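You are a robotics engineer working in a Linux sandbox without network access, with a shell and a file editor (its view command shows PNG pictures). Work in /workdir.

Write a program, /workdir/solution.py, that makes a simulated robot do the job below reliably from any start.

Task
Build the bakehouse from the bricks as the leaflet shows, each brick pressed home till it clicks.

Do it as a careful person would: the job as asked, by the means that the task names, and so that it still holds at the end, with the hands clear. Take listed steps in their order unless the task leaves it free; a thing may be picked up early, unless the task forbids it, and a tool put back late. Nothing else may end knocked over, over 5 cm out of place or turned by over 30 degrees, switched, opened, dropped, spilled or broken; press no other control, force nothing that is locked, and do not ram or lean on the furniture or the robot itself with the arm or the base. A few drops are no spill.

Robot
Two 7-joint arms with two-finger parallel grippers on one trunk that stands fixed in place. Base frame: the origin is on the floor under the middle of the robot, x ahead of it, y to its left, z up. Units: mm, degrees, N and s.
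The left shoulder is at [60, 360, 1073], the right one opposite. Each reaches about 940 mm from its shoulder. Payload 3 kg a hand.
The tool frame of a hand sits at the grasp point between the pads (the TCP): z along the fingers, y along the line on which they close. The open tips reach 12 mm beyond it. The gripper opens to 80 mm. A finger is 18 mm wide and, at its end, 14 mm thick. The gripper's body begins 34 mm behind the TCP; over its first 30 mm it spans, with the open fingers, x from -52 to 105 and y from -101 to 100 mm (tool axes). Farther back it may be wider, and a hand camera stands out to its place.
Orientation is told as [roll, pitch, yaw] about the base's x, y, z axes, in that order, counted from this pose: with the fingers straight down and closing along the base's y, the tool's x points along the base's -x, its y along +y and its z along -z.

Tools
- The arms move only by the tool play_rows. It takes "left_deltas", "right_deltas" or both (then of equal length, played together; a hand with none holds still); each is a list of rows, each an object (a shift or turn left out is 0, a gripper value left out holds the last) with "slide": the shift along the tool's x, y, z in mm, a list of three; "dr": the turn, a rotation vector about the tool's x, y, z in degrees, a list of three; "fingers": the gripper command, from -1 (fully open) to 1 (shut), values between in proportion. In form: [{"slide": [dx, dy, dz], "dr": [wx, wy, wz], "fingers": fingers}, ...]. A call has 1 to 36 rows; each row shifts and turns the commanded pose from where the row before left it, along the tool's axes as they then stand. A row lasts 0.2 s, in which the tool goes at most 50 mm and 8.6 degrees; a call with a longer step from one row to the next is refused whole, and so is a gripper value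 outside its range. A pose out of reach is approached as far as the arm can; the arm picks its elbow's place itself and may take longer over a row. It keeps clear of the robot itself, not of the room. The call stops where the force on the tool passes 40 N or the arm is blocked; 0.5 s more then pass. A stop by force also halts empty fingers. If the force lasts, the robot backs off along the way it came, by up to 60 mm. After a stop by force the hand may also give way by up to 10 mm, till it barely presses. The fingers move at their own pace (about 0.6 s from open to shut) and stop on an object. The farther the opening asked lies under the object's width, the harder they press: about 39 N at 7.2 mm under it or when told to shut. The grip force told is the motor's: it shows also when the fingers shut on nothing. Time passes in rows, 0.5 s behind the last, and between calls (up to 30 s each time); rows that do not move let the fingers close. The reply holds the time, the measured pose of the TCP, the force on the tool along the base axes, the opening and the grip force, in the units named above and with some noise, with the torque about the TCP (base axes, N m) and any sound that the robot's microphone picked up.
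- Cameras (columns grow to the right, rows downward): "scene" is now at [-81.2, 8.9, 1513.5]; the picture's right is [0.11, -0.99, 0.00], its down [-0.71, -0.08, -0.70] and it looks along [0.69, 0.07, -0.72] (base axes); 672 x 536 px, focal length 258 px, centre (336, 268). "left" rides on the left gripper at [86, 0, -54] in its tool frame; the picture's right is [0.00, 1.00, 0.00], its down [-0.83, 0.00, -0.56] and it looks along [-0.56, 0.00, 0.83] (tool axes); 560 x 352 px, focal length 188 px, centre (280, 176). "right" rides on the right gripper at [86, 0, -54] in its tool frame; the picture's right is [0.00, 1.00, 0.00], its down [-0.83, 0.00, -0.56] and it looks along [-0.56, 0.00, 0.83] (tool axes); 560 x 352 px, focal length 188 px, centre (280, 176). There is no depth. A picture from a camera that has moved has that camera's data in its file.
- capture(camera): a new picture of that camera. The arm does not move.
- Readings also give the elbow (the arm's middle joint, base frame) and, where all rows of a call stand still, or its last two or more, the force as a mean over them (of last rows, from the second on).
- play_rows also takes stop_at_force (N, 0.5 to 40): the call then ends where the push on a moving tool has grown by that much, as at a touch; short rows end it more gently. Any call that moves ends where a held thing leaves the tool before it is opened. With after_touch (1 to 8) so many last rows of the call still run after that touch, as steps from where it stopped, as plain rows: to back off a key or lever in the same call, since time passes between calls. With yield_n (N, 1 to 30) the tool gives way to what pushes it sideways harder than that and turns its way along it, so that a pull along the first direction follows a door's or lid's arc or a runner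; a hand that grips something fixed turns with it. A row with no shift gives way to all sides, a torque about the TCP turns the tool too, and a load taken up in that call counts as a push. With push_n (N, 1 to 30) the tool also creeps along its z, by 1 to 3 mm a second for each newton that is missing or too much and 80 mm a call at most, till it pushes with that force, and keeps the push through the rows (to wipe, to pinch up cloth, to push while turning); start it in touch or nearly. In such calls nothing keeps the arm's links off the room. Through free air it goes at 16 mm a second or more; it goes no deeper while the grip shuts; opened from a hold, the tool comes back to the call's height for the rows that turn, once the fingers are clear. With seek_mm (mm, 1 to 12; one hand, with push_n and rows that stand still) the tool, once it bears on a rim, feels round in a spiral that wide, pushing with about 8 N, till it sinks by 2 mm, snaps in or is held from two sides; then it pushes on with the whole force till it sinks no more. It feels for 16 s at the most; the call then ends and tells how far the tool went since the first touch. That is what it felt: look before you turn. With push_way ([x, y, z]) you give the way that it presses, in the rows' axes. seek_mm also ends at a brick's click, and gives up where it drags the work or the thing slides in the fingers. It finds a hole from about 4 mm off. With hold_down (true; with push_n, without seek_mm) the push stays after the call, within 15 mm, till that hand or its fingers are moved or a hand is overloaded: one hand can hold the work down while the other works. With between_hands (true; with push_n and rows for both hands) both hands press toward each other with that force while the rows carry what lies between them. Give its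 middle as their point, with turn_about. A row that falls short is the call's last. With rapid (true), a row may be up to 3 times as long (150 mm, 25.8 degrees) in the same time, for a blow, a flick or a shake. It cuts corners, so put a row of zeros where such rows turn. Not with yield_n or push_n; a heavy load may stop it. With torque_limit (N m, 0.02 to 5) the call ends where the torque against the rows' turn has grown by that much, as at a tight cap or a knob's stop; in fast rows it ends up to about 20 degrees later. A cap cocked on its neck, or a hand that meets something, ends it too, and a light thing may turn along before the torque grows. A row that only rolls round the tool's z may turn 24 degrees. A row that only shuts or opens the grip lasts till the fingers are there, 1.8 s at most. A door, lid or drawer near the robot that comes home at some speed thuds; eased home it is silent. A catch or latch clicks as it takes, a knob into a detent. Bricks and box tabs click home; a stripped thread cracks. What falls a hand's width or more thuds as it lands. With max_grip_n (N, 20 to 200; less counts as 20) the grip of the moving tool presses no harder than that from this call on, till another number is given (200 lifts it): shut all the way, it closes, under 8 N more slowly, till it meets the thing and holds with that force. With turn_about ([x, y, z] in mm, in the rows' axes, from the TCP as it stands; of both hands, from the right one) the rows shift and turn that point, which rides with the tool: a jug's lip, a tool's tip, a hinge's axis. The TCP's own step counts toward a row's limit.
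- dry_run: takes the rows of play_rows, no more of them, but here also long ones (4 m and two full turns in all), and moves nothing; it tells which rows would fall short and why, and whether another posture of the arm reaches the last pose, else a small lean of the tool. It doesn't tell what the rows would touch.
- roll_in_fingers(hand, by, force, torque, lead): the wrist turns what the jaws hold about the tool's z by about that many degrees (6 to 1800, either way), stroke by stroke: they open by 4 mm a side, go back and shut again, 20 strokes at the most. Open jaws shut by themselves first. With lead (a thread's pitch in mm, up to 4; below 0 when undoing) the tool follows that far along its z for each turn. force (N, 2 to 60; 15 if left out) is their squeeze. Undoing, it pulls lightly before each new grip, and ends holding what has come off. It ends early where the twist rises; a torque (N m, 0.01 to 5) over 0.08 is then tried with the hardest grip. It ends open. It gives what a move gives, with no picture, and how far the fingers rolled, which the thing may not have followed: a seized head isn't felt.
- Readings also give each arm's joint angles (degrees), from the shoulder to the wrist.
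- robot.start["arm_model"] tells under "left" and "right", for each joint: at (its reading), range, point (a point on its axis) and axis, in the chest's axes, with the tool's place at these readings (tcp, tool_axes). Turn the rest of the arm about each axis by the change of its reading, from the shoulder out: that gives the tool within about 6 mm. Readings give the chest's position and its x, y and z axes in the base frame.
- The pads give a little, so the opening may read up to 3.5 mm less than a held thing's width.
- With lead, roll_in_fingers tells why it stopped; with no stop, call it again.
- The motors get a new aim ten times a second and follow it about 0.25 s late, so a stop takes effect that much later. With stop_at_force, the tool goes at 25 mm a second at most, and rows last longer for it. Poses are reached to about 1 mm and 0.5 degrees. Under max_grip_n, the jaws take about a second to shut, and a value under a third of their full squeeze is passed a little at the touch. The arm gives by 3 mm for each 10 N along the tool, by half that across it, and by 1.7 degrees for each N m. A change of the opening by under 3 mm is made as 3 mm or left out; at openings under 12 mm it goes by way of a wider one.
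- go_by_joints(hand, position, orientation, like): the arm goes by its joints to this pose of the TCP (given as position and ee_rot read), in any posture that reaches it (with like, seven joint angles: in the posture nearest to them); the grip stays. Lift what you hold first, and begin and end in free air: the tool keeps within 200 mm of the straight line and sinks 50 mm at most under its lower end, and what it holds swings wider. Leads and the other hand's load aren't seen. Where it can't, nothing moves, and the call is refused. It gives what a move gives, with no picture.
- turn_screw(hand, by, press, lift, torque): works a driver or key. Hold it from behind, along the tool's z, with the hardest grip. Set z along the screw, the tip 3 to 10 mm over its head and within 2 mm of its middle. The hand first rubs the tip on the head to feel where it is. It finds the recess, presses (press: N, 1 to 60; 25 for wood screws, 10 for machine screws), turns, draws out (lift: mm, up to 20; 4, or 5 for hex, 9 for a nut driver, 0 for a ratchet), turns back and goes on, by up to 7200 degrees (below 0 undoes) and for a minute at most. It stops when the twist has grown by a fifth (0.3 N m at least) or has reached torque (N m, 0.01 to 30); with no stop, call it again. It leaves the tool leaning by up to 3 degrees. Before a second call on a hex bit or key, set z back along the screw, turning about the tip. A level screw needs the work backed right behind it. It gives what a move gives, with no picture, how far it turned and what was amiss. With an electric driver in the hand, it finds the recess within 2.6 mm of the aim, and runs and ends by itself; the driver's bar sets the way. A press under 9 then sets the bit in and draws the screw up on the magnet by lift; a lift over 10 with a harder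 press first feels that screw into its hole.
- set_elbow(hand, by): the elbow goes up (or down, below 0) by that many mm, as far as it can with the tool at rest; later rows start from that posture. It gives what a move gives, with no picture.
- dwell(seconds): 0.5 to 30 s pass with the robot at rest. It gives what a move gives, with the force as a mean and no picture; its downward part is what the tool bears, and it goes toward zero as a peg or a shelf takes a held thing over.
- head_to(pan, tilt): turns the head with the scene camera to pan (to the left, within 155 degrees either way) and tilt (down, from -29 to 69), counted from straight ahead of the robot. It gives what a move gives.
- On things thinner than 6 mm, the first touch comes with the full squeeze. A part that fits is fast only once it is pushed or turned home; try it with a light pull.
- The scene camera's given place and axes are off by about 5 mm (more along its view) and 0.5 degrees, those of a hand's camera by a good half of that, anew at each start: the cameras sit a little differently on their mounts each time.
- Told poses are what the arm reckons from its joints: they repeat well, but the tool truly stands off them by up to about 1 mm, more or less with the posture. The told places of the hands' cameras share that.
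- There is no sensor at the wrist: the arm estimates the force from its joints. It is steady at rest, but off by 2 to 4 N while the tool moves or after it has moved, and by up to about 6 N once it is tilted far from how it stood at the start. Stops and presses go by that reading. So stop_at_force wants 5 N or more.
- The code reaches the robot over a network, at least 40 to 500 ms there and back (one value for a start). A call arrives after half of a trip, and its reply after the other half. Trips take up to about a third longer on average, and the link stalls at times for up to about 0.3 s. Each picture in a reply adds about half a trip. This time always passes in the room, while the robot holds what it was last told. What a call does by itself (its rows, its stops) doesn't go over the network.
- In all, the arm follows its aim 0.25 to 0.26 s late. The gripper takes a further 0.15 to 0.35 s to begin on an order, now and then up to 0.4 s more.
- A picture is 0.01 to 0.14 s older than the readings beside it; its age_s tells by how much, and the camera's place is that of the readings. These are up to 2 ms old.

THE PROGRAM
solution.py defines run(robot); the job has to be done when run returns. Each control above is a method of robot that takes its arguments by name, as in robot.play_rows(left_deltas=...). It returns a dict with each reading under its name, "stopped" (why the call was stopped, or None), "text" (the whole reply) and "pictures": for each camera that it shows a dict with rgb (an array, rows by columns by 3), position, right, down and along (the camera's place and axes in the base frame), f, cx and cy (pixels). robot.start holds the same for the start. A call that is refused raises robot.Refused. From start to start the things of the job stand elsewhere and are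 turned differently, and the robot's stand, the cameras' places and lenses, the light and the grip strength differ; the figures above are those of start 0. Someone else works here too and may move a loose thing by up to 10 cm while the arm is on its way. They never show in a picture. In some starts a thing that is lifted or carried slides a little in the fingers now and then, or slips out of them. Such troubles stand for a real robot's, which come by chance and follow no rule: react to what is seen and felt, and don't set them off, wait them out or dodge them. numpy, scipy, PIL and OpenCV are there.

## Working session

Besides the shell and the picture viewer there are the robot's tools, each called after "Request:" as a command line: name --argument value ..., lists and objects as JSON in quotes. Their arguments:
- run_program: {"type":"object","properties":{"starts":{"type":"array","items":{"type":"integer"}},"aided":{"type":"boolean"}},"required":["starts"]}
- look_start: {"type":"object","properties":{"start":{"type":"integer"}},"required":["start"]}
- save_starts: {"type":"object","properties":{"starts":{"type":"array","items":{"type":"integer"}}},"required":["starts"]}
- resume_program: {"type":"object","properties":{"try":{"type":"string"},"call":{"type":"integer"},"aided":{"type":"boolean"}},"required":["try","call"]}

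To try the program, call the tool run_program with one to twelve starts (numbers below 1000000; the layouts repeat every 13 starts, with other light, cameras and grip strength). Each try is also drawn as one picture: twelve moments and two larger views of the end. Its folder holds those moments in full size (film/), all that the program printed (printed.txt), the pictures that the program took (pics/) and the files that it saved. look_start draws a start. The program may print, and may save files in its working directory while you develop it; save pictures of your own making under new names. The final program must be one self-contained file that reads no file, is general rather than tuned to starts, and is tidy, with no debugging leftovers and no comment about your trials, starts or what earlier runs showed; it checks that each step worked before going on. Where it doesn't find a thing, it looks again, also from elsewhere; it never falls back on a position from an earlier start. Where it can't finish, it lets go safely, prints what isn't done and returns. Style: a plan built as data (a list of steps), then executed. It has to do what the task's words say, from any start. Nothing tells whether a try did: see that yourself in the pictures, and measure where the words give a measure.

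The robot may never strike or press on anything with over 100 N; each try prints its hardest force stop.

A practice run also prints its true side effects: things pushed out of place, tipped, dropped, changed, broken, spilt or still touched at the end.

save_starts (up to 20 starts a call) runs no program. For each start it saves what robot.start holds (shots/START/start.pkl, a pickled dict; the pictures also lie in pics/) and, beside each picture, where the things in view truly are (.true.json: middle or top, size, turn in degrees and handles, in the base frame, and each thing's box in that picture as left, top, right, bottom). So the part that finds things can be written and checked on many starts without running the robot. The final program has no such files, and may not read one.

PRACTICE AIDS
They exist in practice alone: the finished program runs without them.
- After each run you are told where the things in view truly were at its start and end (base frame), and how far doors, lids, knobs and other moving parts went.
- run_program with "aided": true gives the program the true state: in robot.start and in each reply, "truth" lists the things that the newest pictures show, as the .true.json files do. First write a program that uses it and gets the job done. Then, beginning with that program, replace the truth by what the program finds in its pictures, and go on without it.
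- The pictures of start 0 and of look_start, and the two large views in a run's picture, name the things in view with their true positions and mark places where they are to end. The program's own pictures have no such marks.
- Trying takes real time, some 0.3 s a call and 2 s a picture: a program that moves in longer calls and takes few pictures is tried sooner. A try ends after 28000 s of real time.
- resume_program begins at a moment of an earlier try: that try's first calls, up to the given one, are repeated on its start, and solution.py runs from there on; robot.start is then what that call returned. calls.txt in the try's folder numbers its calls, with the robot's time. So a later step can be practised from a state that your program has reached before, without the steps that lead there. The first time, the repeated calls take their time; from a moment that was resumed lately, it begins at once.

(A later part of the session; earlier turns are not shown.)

```bash
cd /workdir && cat src/f_builder.py; cat build.sh; cat probes/dbg.py
```

```text
# ------------------------------------------------------------------------------------------
# Doing it

Load = namedtuple("Load", "item kind gripped at")  # the part's pose in the tool frame, at the grip and now
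IN_HAND, ROUND_IN_HAND, AS_GRIPPED = (3, 0.5, 2, 0.2, 4, 0.4), (3, 0.5, 2, 0, 0, 0), (3, 0.5, 0, 0, 0, 0)
SLID = 2.2  # a held part that seems this much lower than it was gripped has slid in the fingers
FIT_BIAS = 0.35  # rounded edges make a held part seem this much farther from the camera than it is
ON_SITE = (10, 10, 2, 0.5, 0.5, 5)
HOVER, READY = 32.0, 6.5  # heights of a part over its seat: clear of its neighbours, and just over the studs
LIGHT_PARTS = (BASE, ORANGE, WHITE, ARCH, GREY, RED)  # glare spoils their looks least
TRIES = 8
PECKS = ((0, 0), (-1, 0), (1, 0), (0, 0.9), (0, -0.9), (-2, 0), (2, 0), (-3, 0), (3, 0))  # ahead and sideways


class Builder:
    """Looks, grips, carries and presses."""

    def __init__(self, robot):
        self.robot = robot
        self.arms = [Arm(robot, side) for side in ("left", "right")]
        self.table = TableMap(0.0)
        self.planner = Planner(self.arms, self.table)
        self.surveys = self.pops_mended = 0

    # Moving about

    def travel(self, arm, goal, width=None):
        """Goes up, across and down to a goal, or to as low above it as is safe. The other arm makes room."""
        for other in self.arms:
            if other is not arm or arm.twisted:
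                self.park(other)
        self.cruise(arm, goal, width)

    def park(self, arm):
        if norm(six(inv(arm.home) @ arm.aim)) > 10:
            self.cruise(arm, arm.home)
        if arm.twisted:
            arm.swing_home()

    def cruise(self, arm, goal, width=None):
        obstacles = self.planner.obstacles()
        pieces = np.r_[hand_pieces(arm.width), hand_pieces(arm.width if width is None else width)]
        if arm.load:
            pieces = np.r_[pieces, [carry(arm.load.at, arm.load.kind.box)]]

        def safe_height(tool, z):
            z = max(z, self.table.height + 30 + tool[2, 3] - carry(tool, pieces)[..., 2].min())
            while z < self.table.height + 240 and obstacles.gap(at_height(tool, z), pieces) < 8:
                z += 4
            return z

        top = max(arm.aim[2, 3], goal[2, 3])
        for tool in arm.route(arm.aim, goal, 12):
            top = safe_height(tool, top)
        arm.move(at_height(arm.aim, top), at_height(goal, top), at_height(goal, safe_height(goal, goal[2, 3])),
                 width=width)

    # Looking

    def house_cover(self, view, margin):
        base = self.planner.base
        things = [(BASE, base.pose)] + self.planner.house(base.pose, self.planner.built) if base else []
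        return view.cover([carry(at, kind.shell) for kind, at in things], margin)

    def load_cover(self, view, arm):
        return view.cover([carry(view.tool @ arm.load.at, arm.load.kind.box)] if arm.load else [], 4)

    def base_has_moved(self, view, hidden):
        inner = view.cover([carry(self.planner.base.pose, corners((-68, 68), (-36, 36), (PLATE,)))]) & ~hidden
        return (inner & (view.family == TABLE)).sum() > 0.08 * inner.sum() + 40

    def note(self, view, arm):
        """Enters a picture in the map; returns the items in it with their sightings."""
        covered = self.load_cover(view, arm)
        if self.planner.base and self.base_has_moved(view, view.blind | covered):
            self.find_base(arm)
        seen = self.table.note(view, covered | self.house_cover(view, 5))
        self.planner.identify()
        return seen

    def look_down(self, arm, place, height=175):
        self.travel(arm, arm.overhead(place, self.table.height + height), None if arm.load else SHUT)
        return arm.look()

    def survey(self, arm):
        """Looks over the arm's half of the table, from other places each time."""
        x, spread = ((730, 0), (680, 50), (790, -50))[self.surveys // 2 % 3]
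        self.surveys += 1
        views = []
        for y in (450, 270, 90):
            views.append(self.look_down(arm, (x, arm.sign * (y + spread))))
            self.note(views[-1], arm)
        return views

    def get_bearings(self):
        """Finds the table and what is on it, and where each camera really sits."""
        views = [(View(self.robot.start["pictures"][arm.side], arm.mount, OPEN), arm) for arm in self.arms]
        for arm in self.arms:
            arm.swing_home()
        self.planner.base, self.table.items = None, []
        self.table.height = self.find_table(views)
        for view, arm in views:
            self.note(view, arm)
        heights = []
        for arm in self.arms:
            views += [(view, arm) for view in self.survey(arm)]
            heights.append(self.calibrate(arm))
        self.table.height, self.table.items = np.mean(heights), []
        for view, arm in views:
            view.use_mount(arm.mount)
            self.note(view, arm)
        self.planner.base = self.find(BASE)
        self.table.items.remove(self.planner.base)
        self.set_base(self.planner.base.pose)
        self.find_base(min(self.arms, key=lambda arm: norm(arm.shoulder - self.planner.base.pose[:3, 3])))

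    def find_table(self, views):
        heights = [height for view, _ in views if (height := gauge_table(view))]
        for (x, y), arm in product(((700, 160), (720, 330), (660, 250)), self.arms):
            if not heights:
                arm.move(arm.overhead((x, arm.sign * y), arm.aim[2, 3]), width=SHUT)
                views.append((arm.look(), arm))
                arm.move(arm.home)
                heights = [height for view, _ in views[-1:] if (height := gauge_table(view))]
        if not heights:
            raise Trouble("the base plate is nowhere to be seen")
        return np.mean(heights)

    def calibrate(self, arm):
        """Looks at one part from all round to find how the camera sits on the hand; returns the table's height."""
        def stations(item):
            place, obstacles = item.pose[:3, 3], self.planner.obstacles()
            turns = [(140, 0), (45, 0), (0, 30), (-45, 0), (-90, 30), (-140, 0), (-135, 30)]
            poses = [hand_pose(place + (0, 0, 12), arm.azimuth(place) + arm.sign * (roll + arm.ROLL_MIDDLE), tilt)
                     @ pose((10, 0, -65 - tilt)) for roll, tilt in turns[::-1]]
            return [tool for tool in poses if arm.reaches(tool, spare=5) and arm.spare_reach(tool) < 290
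                    and obstacles.gap(tool, hand_pieces(SHUT)) > 15]

        def merit(item):
            return len(stations(item)) + {BASE: 1, ORANGE: 0.6, WHITE: 0.5, RED: -1}.get(item.kind, 0)

        tried = []
        for _ in range(5):
            item = max((item for item in self.table.items if item.kind in LIGHT_PARTS and item not in tried),
                       key=merit, default=None)
            if item is None:
                break
            tried.append(item)
            sights, guess = [], item.pose
            for tool in stations(item):
                self.travel(arm, tool, SHUT)
                view = arm.look()
                fit = measure(view, [(item.kind, np.eye(4))], guess, view.blind, (10, 10, 10, 0.5, 0.5, 10), 25, 15)
                if fit and fit.misfit < 0.7:
                    sights.append((view, fit))
                    guess = level(fit.pose, guess[2, 3])
            if len(sights) >= 5:
                _, at, discord = solve_mount(sights, guess, 30)
                if discord < 1.5 and abs((height := self.touch(arm, item.kind, at)) - at[2, 3]) < 5:
                    arm.mount = solve_mount(sights, at_height(at, height), 0.1)[0]
                    return height
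            self.survey(arm)
        raise Trouble(f"the {arm.side} camera couldn't be calibrated")

    def touch(self, arm, kind, at):
        """The table's height, from a light touch on a part's studs."""
        top = kind.height + STUD_HEIGHT + TIP
        hand = arm.drawn_in(hand_pose(at[:3, 3] + (0, 0, top), heading(arm.aim)))
        self.travel(arm, shifted(hand, (0, 0, 20)), SHUT)
        arm.feel(shifted(hand, (0, 0, -9)))
        height = arm.tool[2, 3] - top
        arm.rise(40)
        return height

    def find(self, kind):
        """An item of a kind; where there is none, or it is in doubt, the table is searched again."""
        for least in (0.45, 0.35, 0.2, 0.1):
            self.planner.identify()
            for item in self.planner.items_of(kind):
                if item.belief(kind) > least:
                    return item
            for arm in self.arms:
                self.survey(arm)
        raise Trouble(f"no {kind.name} is to be found")

    def house_group(self):
        return [(BASE, np.eye(4))] + [(step.kind, step.at) for step in self.planner.built]

    def set_base(self, at):
        base = self.planner.base
        base.pose = level(at, self.table.height)
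        self.table.mark(base.footprint)

    def find_base(self, arm):
        """Finds the base plate anew, with the house on it, wherever it may have been moved."""
        for height in (200, 240, 170):
            view = self.look_down(arm, self.planner.base.pose[:2, 3], height)
            hidden = view.blind | self.load_cover(view, arm)
            for patch in sorted(patches_of((view.family == GREENISH) & ~hidden), key=np.sum)[-1:]:
                middle = view.on_plane(pixels_of(patch), self.table.height + PLATE).mean(0)
                last = self.planner.base.pose
                guess = flat(*middle[:2], self.table.height, yaw_of(last))
                guess = match_outline(view, BASE, patch, hidden | (view.family > GREENISH), guess, 50, 90)
                stances = sorted(BASE.stances(guess), key=lambda at: abs(wrap(yaw_of(at) - yaw_of(last))))
                fits = [measure(view, self.house_group(), at, hidden, ON_SITE) for at in stances[:1 + len(self.planner.built)]]
                if any(fits):
                    return self.set_base(min(filter(None, fits), key=lambda fit: fit.misfit).pose)
        raise Trouble("the base plate can't be made out")

    def inspect(self, arm, item, hand, width):
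        """Takes a close look at what the hand is about to touch."""
        self.travel(arm, backed_off(hand), width)
        view = arm.look()
        sighting = self.note(view, arm).get(item)
        if item is self.planner.base:
            fit = measure(view, self.house_group(), item.pose, view.blind, ON_SITE)
            self.set_base(fit.pose) if fit else self.find_base(arm)
        elif sighting:
            guess = level(item.pose, self.table.height)
            fit = examine(view, item.kind, sighting.patch, guess, view.blind | self.house_cover(view, 3))
            item.pose = level(fit.pose, self.table.height)
        else:
            if item in self.table.items:
                self.table.items.remove(item)
            self.note(self.look_down(arm, item.pose[:2, 3]), arm)

    def measure_load(self, arm, view, behind=()):
        """Measures the held part in the fingers. Its height and tilt are those of the grip, unless it has slid."""
        _, kind, gripped, at = arm.load
        pads = [(PAD, view.tool @ pose((0, side * (kind.half[1] + 4.7), 0))) for side in (-1, 1)]

        def fitted(guess, leeway):
            fit = fit_looks(view, [(kind, np.eye(4))], view.tool @ guess, leeway, (2.2, 1.5, 1.0, 0.8, 0.7),
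                            np.zeros_like(view.hand), [*behind, *pads], view.tool @ gripped)
            return six(inv(view.tool @ gripped) @ fit.pose), fit.misfit

        change, misfit = fitted(at, ROUND_IN_HAND if kind is ROUND else IN_HAND)
        if change[2] > -SLID:
            change = fitted(gripped, AS_GRIPPED)[0] if kind is ROUND else change * (1, 1, 0, 0, 0, 1)
        at = shifted(gripped @ pose(change[:3], change[3:]), (0 if kind is ROUND else FIT_BIAS, 0, 0))
        arm.load = arm.load._replace(at=at)
        if misfit > 0.95:
            raise Trouble(f"the {kind.name} doesn't sit right in the fingers")

    def measure_seat(self, arm, goal, radius):
        """Measures the house and the held part in one picture; returns the hand's pose with the part home."""
        view = arm.look()
        self.check_grip(arm)
        hidden, group = view.blind | self.load_cover(view, arm), self.house_group()
        fit = measure(view, group, self.planner.base.pose, hidden, ON_SITE, radius)
        if not fit:
            raise Trouble("the house isn't where it was")
        self.set_base(fit.pose)
        self.measure_load(arm, view, [(kind, fit.pose @ at) for kind, at in group])
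        seat = shifted(fit.pose @ goal, (arm.tool - view.tool)[:3, 3])
        return level(seat, self.table.height + goal[2, 3]) @ inv(arm.load.at)

    # Handling

    def check_grip(self, arm):
        if not arm.spans(arm.load.kind):
            raise Trouble(f"the {arm.load.kind.name} isn't held by its sides")

    def pick_up(self, arm, item, start, hand):
        kind = item.kind
        self.travel(arm, shifted(hand, (0, 0, 25)), opening(kind))
        if arm.feel(hand) and arm.tool[2, 3] > hand[2, 3] + 2.5:
            raise Trouble(f"the fingers met something beside the {kind.name}")
        arm.set_fingers(SHUT)
        if not arm.spans(kind):
            raise Trouble(f"the fingers didn't shut on the {kind.name}")
        off = six(inv(start) @ hand @ inv(arm.tool) @ start) * (1, 0, 1, 0, 1, 0)
        gripped = inv(hand) @ start @ pose(off[:3], off[3:])
        arm.load = Load(item, kind, gripped, gripped)
        self.table.items = [other for other in self.table.items if other is not item]
        arm.move(shifted(hand, (0, 0, 3)), shifted(hand, (0, 0, 35)))
        self.check_grip(arm)
        self.measure_load(arm, arm.look())

    def put_down(self, arm, goal):
        item, hand = arm.load.item, goal @ inv(arm.load.at)
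        self.travel(arm, shifted(hand, (0, 0, 30)))
        self.note(arm.look(), arm)
        if self.planner.obstacles().gap(hand, np.r_[hand_pieces(arm.width + 10), [carry(arm.load.at, item.kind.box)]]) < 1:
            raise Trouble(f"the spot for the {item.kind.name} isn't free")
        arm.feel(shifted(hand, (0, 0, -1.5)))
        item.pose = goal
        self.table.items.append(item)
        self.let_go(arm)

    def let_go(self, arm):
        """Eases the grip before it opens, as a part springs from a hard one."""
        kind, arm.load = arm.load.kind, None
        arm.set_fingers(SHUT, squeeze=20)
        arm.set_fingers(opening(kind), squeeze=20)
        arm.rise(45)

    def drag(self, move):
        arm = move.arm
        self.travel(arm, shifted(move.hand, (0, 0, 20)), move.width)
        arm.feel(shifted(move.hand, (0, 0, -2)))
        arm.wipe([arm.aim] * 3)
        if not -7 < arm.tool[2, 3] - move.hand[2, 3] < 4:
            raise Trouble(f"the fingers didn't come to rest on the {move.item.kind.name}")
        start = arm.tool
        arm.wipe(arm.way(arm.aim, shifted(arm.aim, move.shift), max(5, norm(move.shift) / 35)))
        move.item.pose = shifted(move.item.pose, (arm.tool - start)[:3, 3] * (1, 1, 0))
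        arm.rise(45)
        if move.item is self.planner.base:
            self.set_base(move.item.pose)
            self.find_base(arm)

    # Building

    def line_up(self, arm, goal):
        """Brings the held part over its studs by sight, keeping off its neighbours.
        Returns the hand's pose with the part home, and the side on which there is room."""
        beside = [step.at[:3, 3] for step in self.planner.built if step.at[2, 3] + step.kind.height > goal[2, 3] + 1]
        away = (goal[:3, 3] - np.mean(beside, 0)) * (1, 1, 0) if beside else np.zeros(3)
        away = self.planner.base.pose[:3, :3] @ away / (norm(away) + 1e-9)
        self.travel(arm, shifted(self.planner.base.pose @ goal @ inv(arm.load.at), 1.5 * away + (0, 0, HOVER)))
        home = self.measure_seat(arm, goal, 15)
        for _ in range(3):
            arm.move(at_height(shifted(home, 1.5 * away), arm.aim[2, 3]))
            if arm.feel(shifted(home, 1.5 * away + (0, 0, READY + 1))):
                raise Trouble(f"the {arm.load.kind.name} met something on its way down")
            last, home = home, self.measure_seat(arm, goal, 0)
            if norm(six(inv(last) @ home)) < 3:
                break
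        return home, away

    def set_on(self, arm, goal):
        """Tries the held part on its studs, at the measured place and round it, and lets go once they take it.
        Returns how far over its seat it stands, and whether it clicked."""
        for _ in range(2):
            home, away = self.line_up(arm, goal)
            swing = (4 * away if away.any() else carry(flat(0, 0, 0, heading(home)), (3, 3, 0))) + (0, 0, 6)
            for peck in PECKS:
                aside = carry(flat(0, 0, 0, heading(home)), (*peck, 0))
                if aside @ away < -1.5:
                    continue
                arm.settle(shifted(home, aside + 0.1 * away + (0, 0, READY)), swing)
                gap, clicked = arm.push_home(home[2, 3])
                if clicked or gap < LED_IN:
                    self.let_go(arm)
                    return gap, clicked
                arm.rise(READY + 2 - gap)
                self.check_grip(arm)
        raise Trouble(f"the {arm.load.kind.name} doesn't go onto its studs")

    def press(self, arm, local):
        """Presses on the house with shut fingers; returns as push_home does."""
        self.inspect(arm, self.planner.base, self.planner.base.pose @ local, SHUT)
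        hand = self.planner.base.pose @ local
        self.travel(arm, shifted(hand, (0, 0, 20)), SHUT)
        if arm.feel(shifted(hand, (0, 0, 5.5))):
            result = arm.tool[2, 3] - hand[2, 3], False
        else:
            result = arm.push_home(hand[2, 3])
        arm.rise(40)
        return result

    def build_in(self, move):
        """Carries a part to its place and makes sure that it is home; one that only rests there is gripped anew."""
        arm, item, hand, start, goal, step = move
        grip = inv(start) @ hand
        for _ in range(3):
            self.pick_up(arm, item, start, start @ grip)
            gap, clicked = self.set_on(arm, goal)
            for _ in range(2):
                if (not clicked or abs(gap) > HOME) and (pressing := self.planner.pressing(step)):
                    gap, click = self.press(*pressing)
                    clicked |= click
            if abs(gap) < HOME:
                return self.planner.built.append(step)
            if not 0 < gap < 2 * STUD_HEIGHT:
                break
            start = shifted(self.planner.base.pose @ goal, (0, 0, gap))
        raise Trouble(f"the {step.kind.name} didn't stay on its studs")

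    def firm_up(self):
        """If anything was heard to pop loose, presses on all of the house that lies open."""
        for _ in range(3):
            pops = sum(arm.heard["pop"] for arm in self.arms)
            if pops == self.pops_mended:
                break
            for step in self.planner.built:
                if pressing := self.planner.pressing(step):
                    self.press(*pressing)
            self.pops_mended = pops

    def perform(self, move):
        if isinstance(move, Drag):
            self.drag(move)
        elif move.step:
            self.build_in(move)
        else:
            self.pick_up(move.arm, move.item, move.start, move.hand)
            self.put_down(move.arm, move.goal)

    def advance(self, step):
        """Makes one move toward a step, once a close look has borne the move out."""
        looked_at = None
        for _ in range(6):
            move = self.planner.next_move(self.find(step.kind))
            if move is None:
                self.table.items = [item for item in self.planner.loose if item.wanted and item.kind is not step.kind]
                for arm in self.arms:
                    self.survey(arm)
                raise Trouble(f"there is no way to get at the {step.kind.name}")
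            if (looked_at and move.arm is looked_at.arm and move.item is looked_at.item
                    and norm(six(inv(looked_at.hand) @ move.hand)) < 25):
                return self.perform(move)
            self.inspect(move.arm, move.item, move.hand, move.width if isinstance(move, Drag) else opening(move.item.kind))
            looked_at = move
        raise Trouble(f"the looks at the {step.kind.name} don't agree")

    def build(self, step):
        for _ in range(30):
            self.firm_up()
            if any(done is step for done in self.planner.built):
                return
            self.advance(step)
        raise Trouble(f"the {step.kind.name} gets no nearer to its place")

    # Getting out of trouble

    def free_hand(self, arm):
        """Lifts a hand clear, looks at what is under it, and puts away what it still holds."""
        if not arm.load and arm.width > 5:
            arm.set_fingers(SHUT if arm.reply[arm.side + "_finger_force"] > 15 else arm.width, squeeze=20)
            arm.set_fingers(min(arm.width + 8, OPEN))
        arm.rise(40)
        if arm.twisted:
            self.park(arm)
        elif self.planner.base:
            self.note(self.look_down(arm, arm.aim[:2, 3]), arm)
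        if arm.load:
            self.put_down(arm, self.planner.shelf_for(arm, arm.load.item))

    def recover(self):
        for arm, _ in product(self.arms, range(3)):
            try:
                if arm.load or arm.aim[2, 3] < self.table.height + 165:
                    self.free_hand(arm)
            except Trouble as trouble:
                print(f"While recovering: {trouble}.")

    def persist(self, action, *arguments):
        """Does something, starting over after each trouble; tells whether it got done."""
        for _ in range(TRIES):
            try:
                action(*arguments)
                return True
            except Trouble as trouble:
                print(f"Trying again, since {trouble}.")
                self.recover()
        return False


def run(robot):
    builder = Builder(robot)
    if builder.persist(builder.get_bearings):
        for step in PLAN:
            if not builder.persist(builder.build, step):
                break
    for arm in builder.arms:
        builder.persist(builder.park, arm)
    for step in builder.planner.remaining:
        print(f"Not done: step {step.number}, the {step.kind.name}.")
#!/bin/bash
# usage: build.sh [extra files...]
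cd /workdir
python - "$@" <<'P'
import glob,sys
parts=[open(f).read().strip('\n') for f in sorted(glob.glob('src/[a-y]_*.py'))+sys.argv[1:]]
open('solution.py','w').write('\n\n\n'.join(parts)+'\n')
P
python -m py_compile solution.py
import pickle, time, traceback, os, io
np.set_printoptions(precision=2, suppress=True, linewidth=200)
LOG = open('log.txt', 'w')
def log(*a):
    print(*a, file=LOG, flush=True)
G = dict(n=0, truth={}, b=None, calls=0)
_call = Arm.call
def _c(self, control, **a):
    G['calls'] += 1
    _call(self, control, **a)
    if control == 'capture': G['truth'] = self.reply.get('truth') or []
    elif control != 'play_rows': log('   call', control, self.side, self.tool[:3, 3], self.reply['stopped'])
    if control != 'play_rows':
        for l in self.reply['text'].splitlines():
            if 'heard' in l: log('   SOUND', l)
Arm.call = _c
_look0 = Arm.look
def _look(self):
    v = _look0(self)
    r, b = self.reply, G['b']
    pickle.dump(dict(pic=r['pictures'][self.side], width=self.width, side=self.side, truth=r.get('truth'), mount=self.mount,
                     load=self.load and (self.load.kind.name, self.load.at, self.load.gripped), table=b.table.height, built=len(b.planner.built),
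                     base=b.planner.base and b.planner.base.pose, tool=self.tool), open(f"v{G['n']:03d}.pkl", 'wb'))
    odd = [(t['name'][:22], t['centre'], t['tilt']) for t in G['truth'] if t.get('tilt', 0) > 1 and ('brick' in t['name'] or 'plate' in t['name'])]
    log(f"  look v{G['n']:03d} c{G['calls']} {self.side} at", self.tool[:3, 3], round(heading(self.tool)), 't', r['t'], 'cpu', round(time.process_time()), 'J', np.round(self.reply[self.side + '_joint angles']).astype(int).tolist(), *(['TILTED', odd] if odd else []))
    G['n'] += 1
    return v
Arm.look = _look
_play = Arm.play
def _p(self, poses, width=None, pressing=False, **o):
    try: ok = _play(self, poses, width, pressing, **o)
    except Trouble:
        log(f"   play c{G['calls']} RAISED at", self.tool[:3, 3], self.reply['stopped']); raise
    r = self.reply
    extra = [l for l in r['text'].splitlines() if 'heard' in l or 'reach' in l or 'left the' in l]
    if o or not ok or extra or pressing:
        log(f"   {'bear' if pressing else 'play'} c{G['calls']}", self.side[0], len(poses), {k: v for k, v in o.items() if k != 'push_way'} or '', 'at', self.tool[:3, 3], 'off', six(inv(poses[-1]) @ self.tool), 'F', r[self.side + '_wrist_force'], 'w', self.width, (r['stopped'] or '')[:70], extra or '')
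    return ok
Arm.play = _p
def wrap_fn(name, show):
    f = globals()[name]
    def g(*a, **k):
        r = f(*a, **k); show(r, *a); return r
    globals()[name] = g
def near_truth(at):
    ts = [t for t in G['truth'] if 'centre' in t]
    if not ts: return ''
    t = min(ts, key=lambda t: norm(np.array(t['centre'][:2]) - at[:2, 3]))
    return f"| {t['name'][:26]} {t['centre']} {t['yaw']}"
wrap_fn('solve_mount', lambda r, *a: log('  mount', six(r[0]), 'target', six(r[1]), 'discord', round(r[2], 2), len(a[0])))
wrap_fn('measure', lambda r, *a: log('  measure', a[1][0][0].name, *((six(r.pose), round(r.misfit, 2)) if r else [None])))
wrap_fn('examine', lambda r, *a: log('  examine x ->', a[1].name, six(r.pose), round(r.misfit, 2), near_truth(r.pose)))
def wrap_m(cls, name, before=None, after=None):
    f = getattr(cls, name)
    def g(*a, **k):
        if before: before(*a)
        r = f(*a, **k)
        if after: after(r, *a)
        return r
    setattr(cls, name, g)
def _shared(b):
    d = {'robot': b.robot, 'UNKNOWN': UNKNOWN}
    d.update({f'K{i}': k for i, k in enumerate(KINDS)}); d.update({f'S{i}': k for i, k in enumerate(PLAN)})
    d.update({c.__name__: c for c in (Builder, Arm, TableMap, Planner, Item, Load)})
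    return d
def _plain(b):
    kn = lambda k: k.name
    item = lambda i: dict(votes={kn(k): v for k, v in i.votes.items()}, poses=i.poses, kind=kn(i.kind), pose=i.pose)
    return dict(height=b.table.height, top=b.table.top, items=[item(i) for i in b.table.items], base=item(b.planner.base), built=len(b.planner.built),
                arms=[dict(aim=a.aim, mount=a.mount, heard=a.heard) for a in b.arms], surveys=b.surveys, pops=b.pops_mended, n=G['n'], calls=G['calls'])
def _restore(b, d):
    K = {k.name: k for k in KINDS + [UNKNOWN]}
    def item(x):
        i = Item(Sighting(K[x['kind']], x['pose'], 0.9, 300, None, False))
        i.votes, i.poses = Counter({K[k]: v for k, v in x['votes'].items()}), x['poses']
        return i
    b.table.height, b.table.top, b.table.items = d['height'], d['top'], [item(x) for x in d['items']]
    b.planner.base, b.planner.built = item(d['base']), PLAN[:d['built']]
    for a, x in zip(b.arms, d['arms']): a.aim, a.mount, a.heard = x['aim'], x['mount'], x['heard']
    b.surveys, b.pops_mended = d['surveys'], d['pops']
    G.update(n=d['n'], calls=d['calls'])
def _state(b, *a):
    pickle.dump(_plain(b), open(f"s{G['calls']:04d}.pkl", 'wb'))
    log(f"STATE c{G['calls']} built {len(b.planner.built)} next {b.planner.remaining[0].kind.name}")
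def _map(b):
    log('MAP', round(b.table.height, 2), [(i.kind.name, i.pose[:2, 3].round().tolist(), round(float(i.belief(i.kind)), 2), int(i.wanted)) for i in b.table.items])
wrap_m(Builder, '__init__', after=lambda r, b, *a: G.update(b=b))
wrap_m(Builder, 'advance', before=_state)
wrap_m(Builder, 'perform', before=lambda b, m: log('PERFORM', type(m).__name__, m.arm.side, m.item.kind.name, six(m.item.pose)[[0, 1, 5]], 'tilt', round(norm(yaw_and_lean(m.hand)[1])), m.shift if isinstance(m, Drag) else ('step' if m.step else six(m.goal)[[0, 1, 5]])))
wrap_m(Builder, 'measure_load', after=lambda r, b, arm, *a: log('  load', six(inv(arm.load.gripped) @ arm.load.at), G.get('misfit')))
wrap_fn('fit_looks', lambda r, *a: G.update(misfit=round(float(r.misfit), 2)))
wrap_m(Builder, 'measure_seat', after=lambda r, b, arm, *a: (G.update(home=r), log('  seat: part off', six(inv(r @ arm.load.at) @ arm.tool @ arm.load.at))))
wrap_m(Builder, 'get_bearings', after=lambda r, b: _map(b))
wrap_m(Builder, 'recover', after=lambda r, b: _map(b))
wrap_m(Builder, 'touch', after=lambda r, b, arm, kind, at: log('  TOUCH', arm.side, kind.name, round(r, 2), 'seen', round(at[2, 3], 2)))
wrap_m(Builder, 'press', before=lambda b, arm, local: log(' PRESS', arm.side, local[:3, 3]))
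wrap_m(Arm, 'settle', after=lambda r, arm, goal, sw: log('  settled', six(inv(arm.tool) @ goal)))
def _pushed(r, arm, height):
    log('  PUSHED gap', round(r[0], 2), 'clicked', r[1], *((arm.load.kind.name, 'tool off home', six(inv(G['home']) @ arm.tool)) if arm.load else ('bare',)))
wrap_m(Arm, 'push_home', after=_pushed)
_print = print
def print(*a, **k):
    _print(*a, **k)
    if 'file' not in k: _print('!!', *a, file=LOG, flush=True)
_run = run
def run(robot):
    try:
        if robot.start['t'] > 0:
            d = pickle.load(open(open('/workdir/resume.txt').read().strip(), 'rb'))
            Builder.get_bearings = lambda b: _restore(b, d)
        _run(robot)
        log('END calls', G['calls'], 'cpu', round(time.process_time()))
    except Exception:
        log(traceback.format_exc()); _print('CRASH', traceback.format_exc().splitlines()[-1])
```

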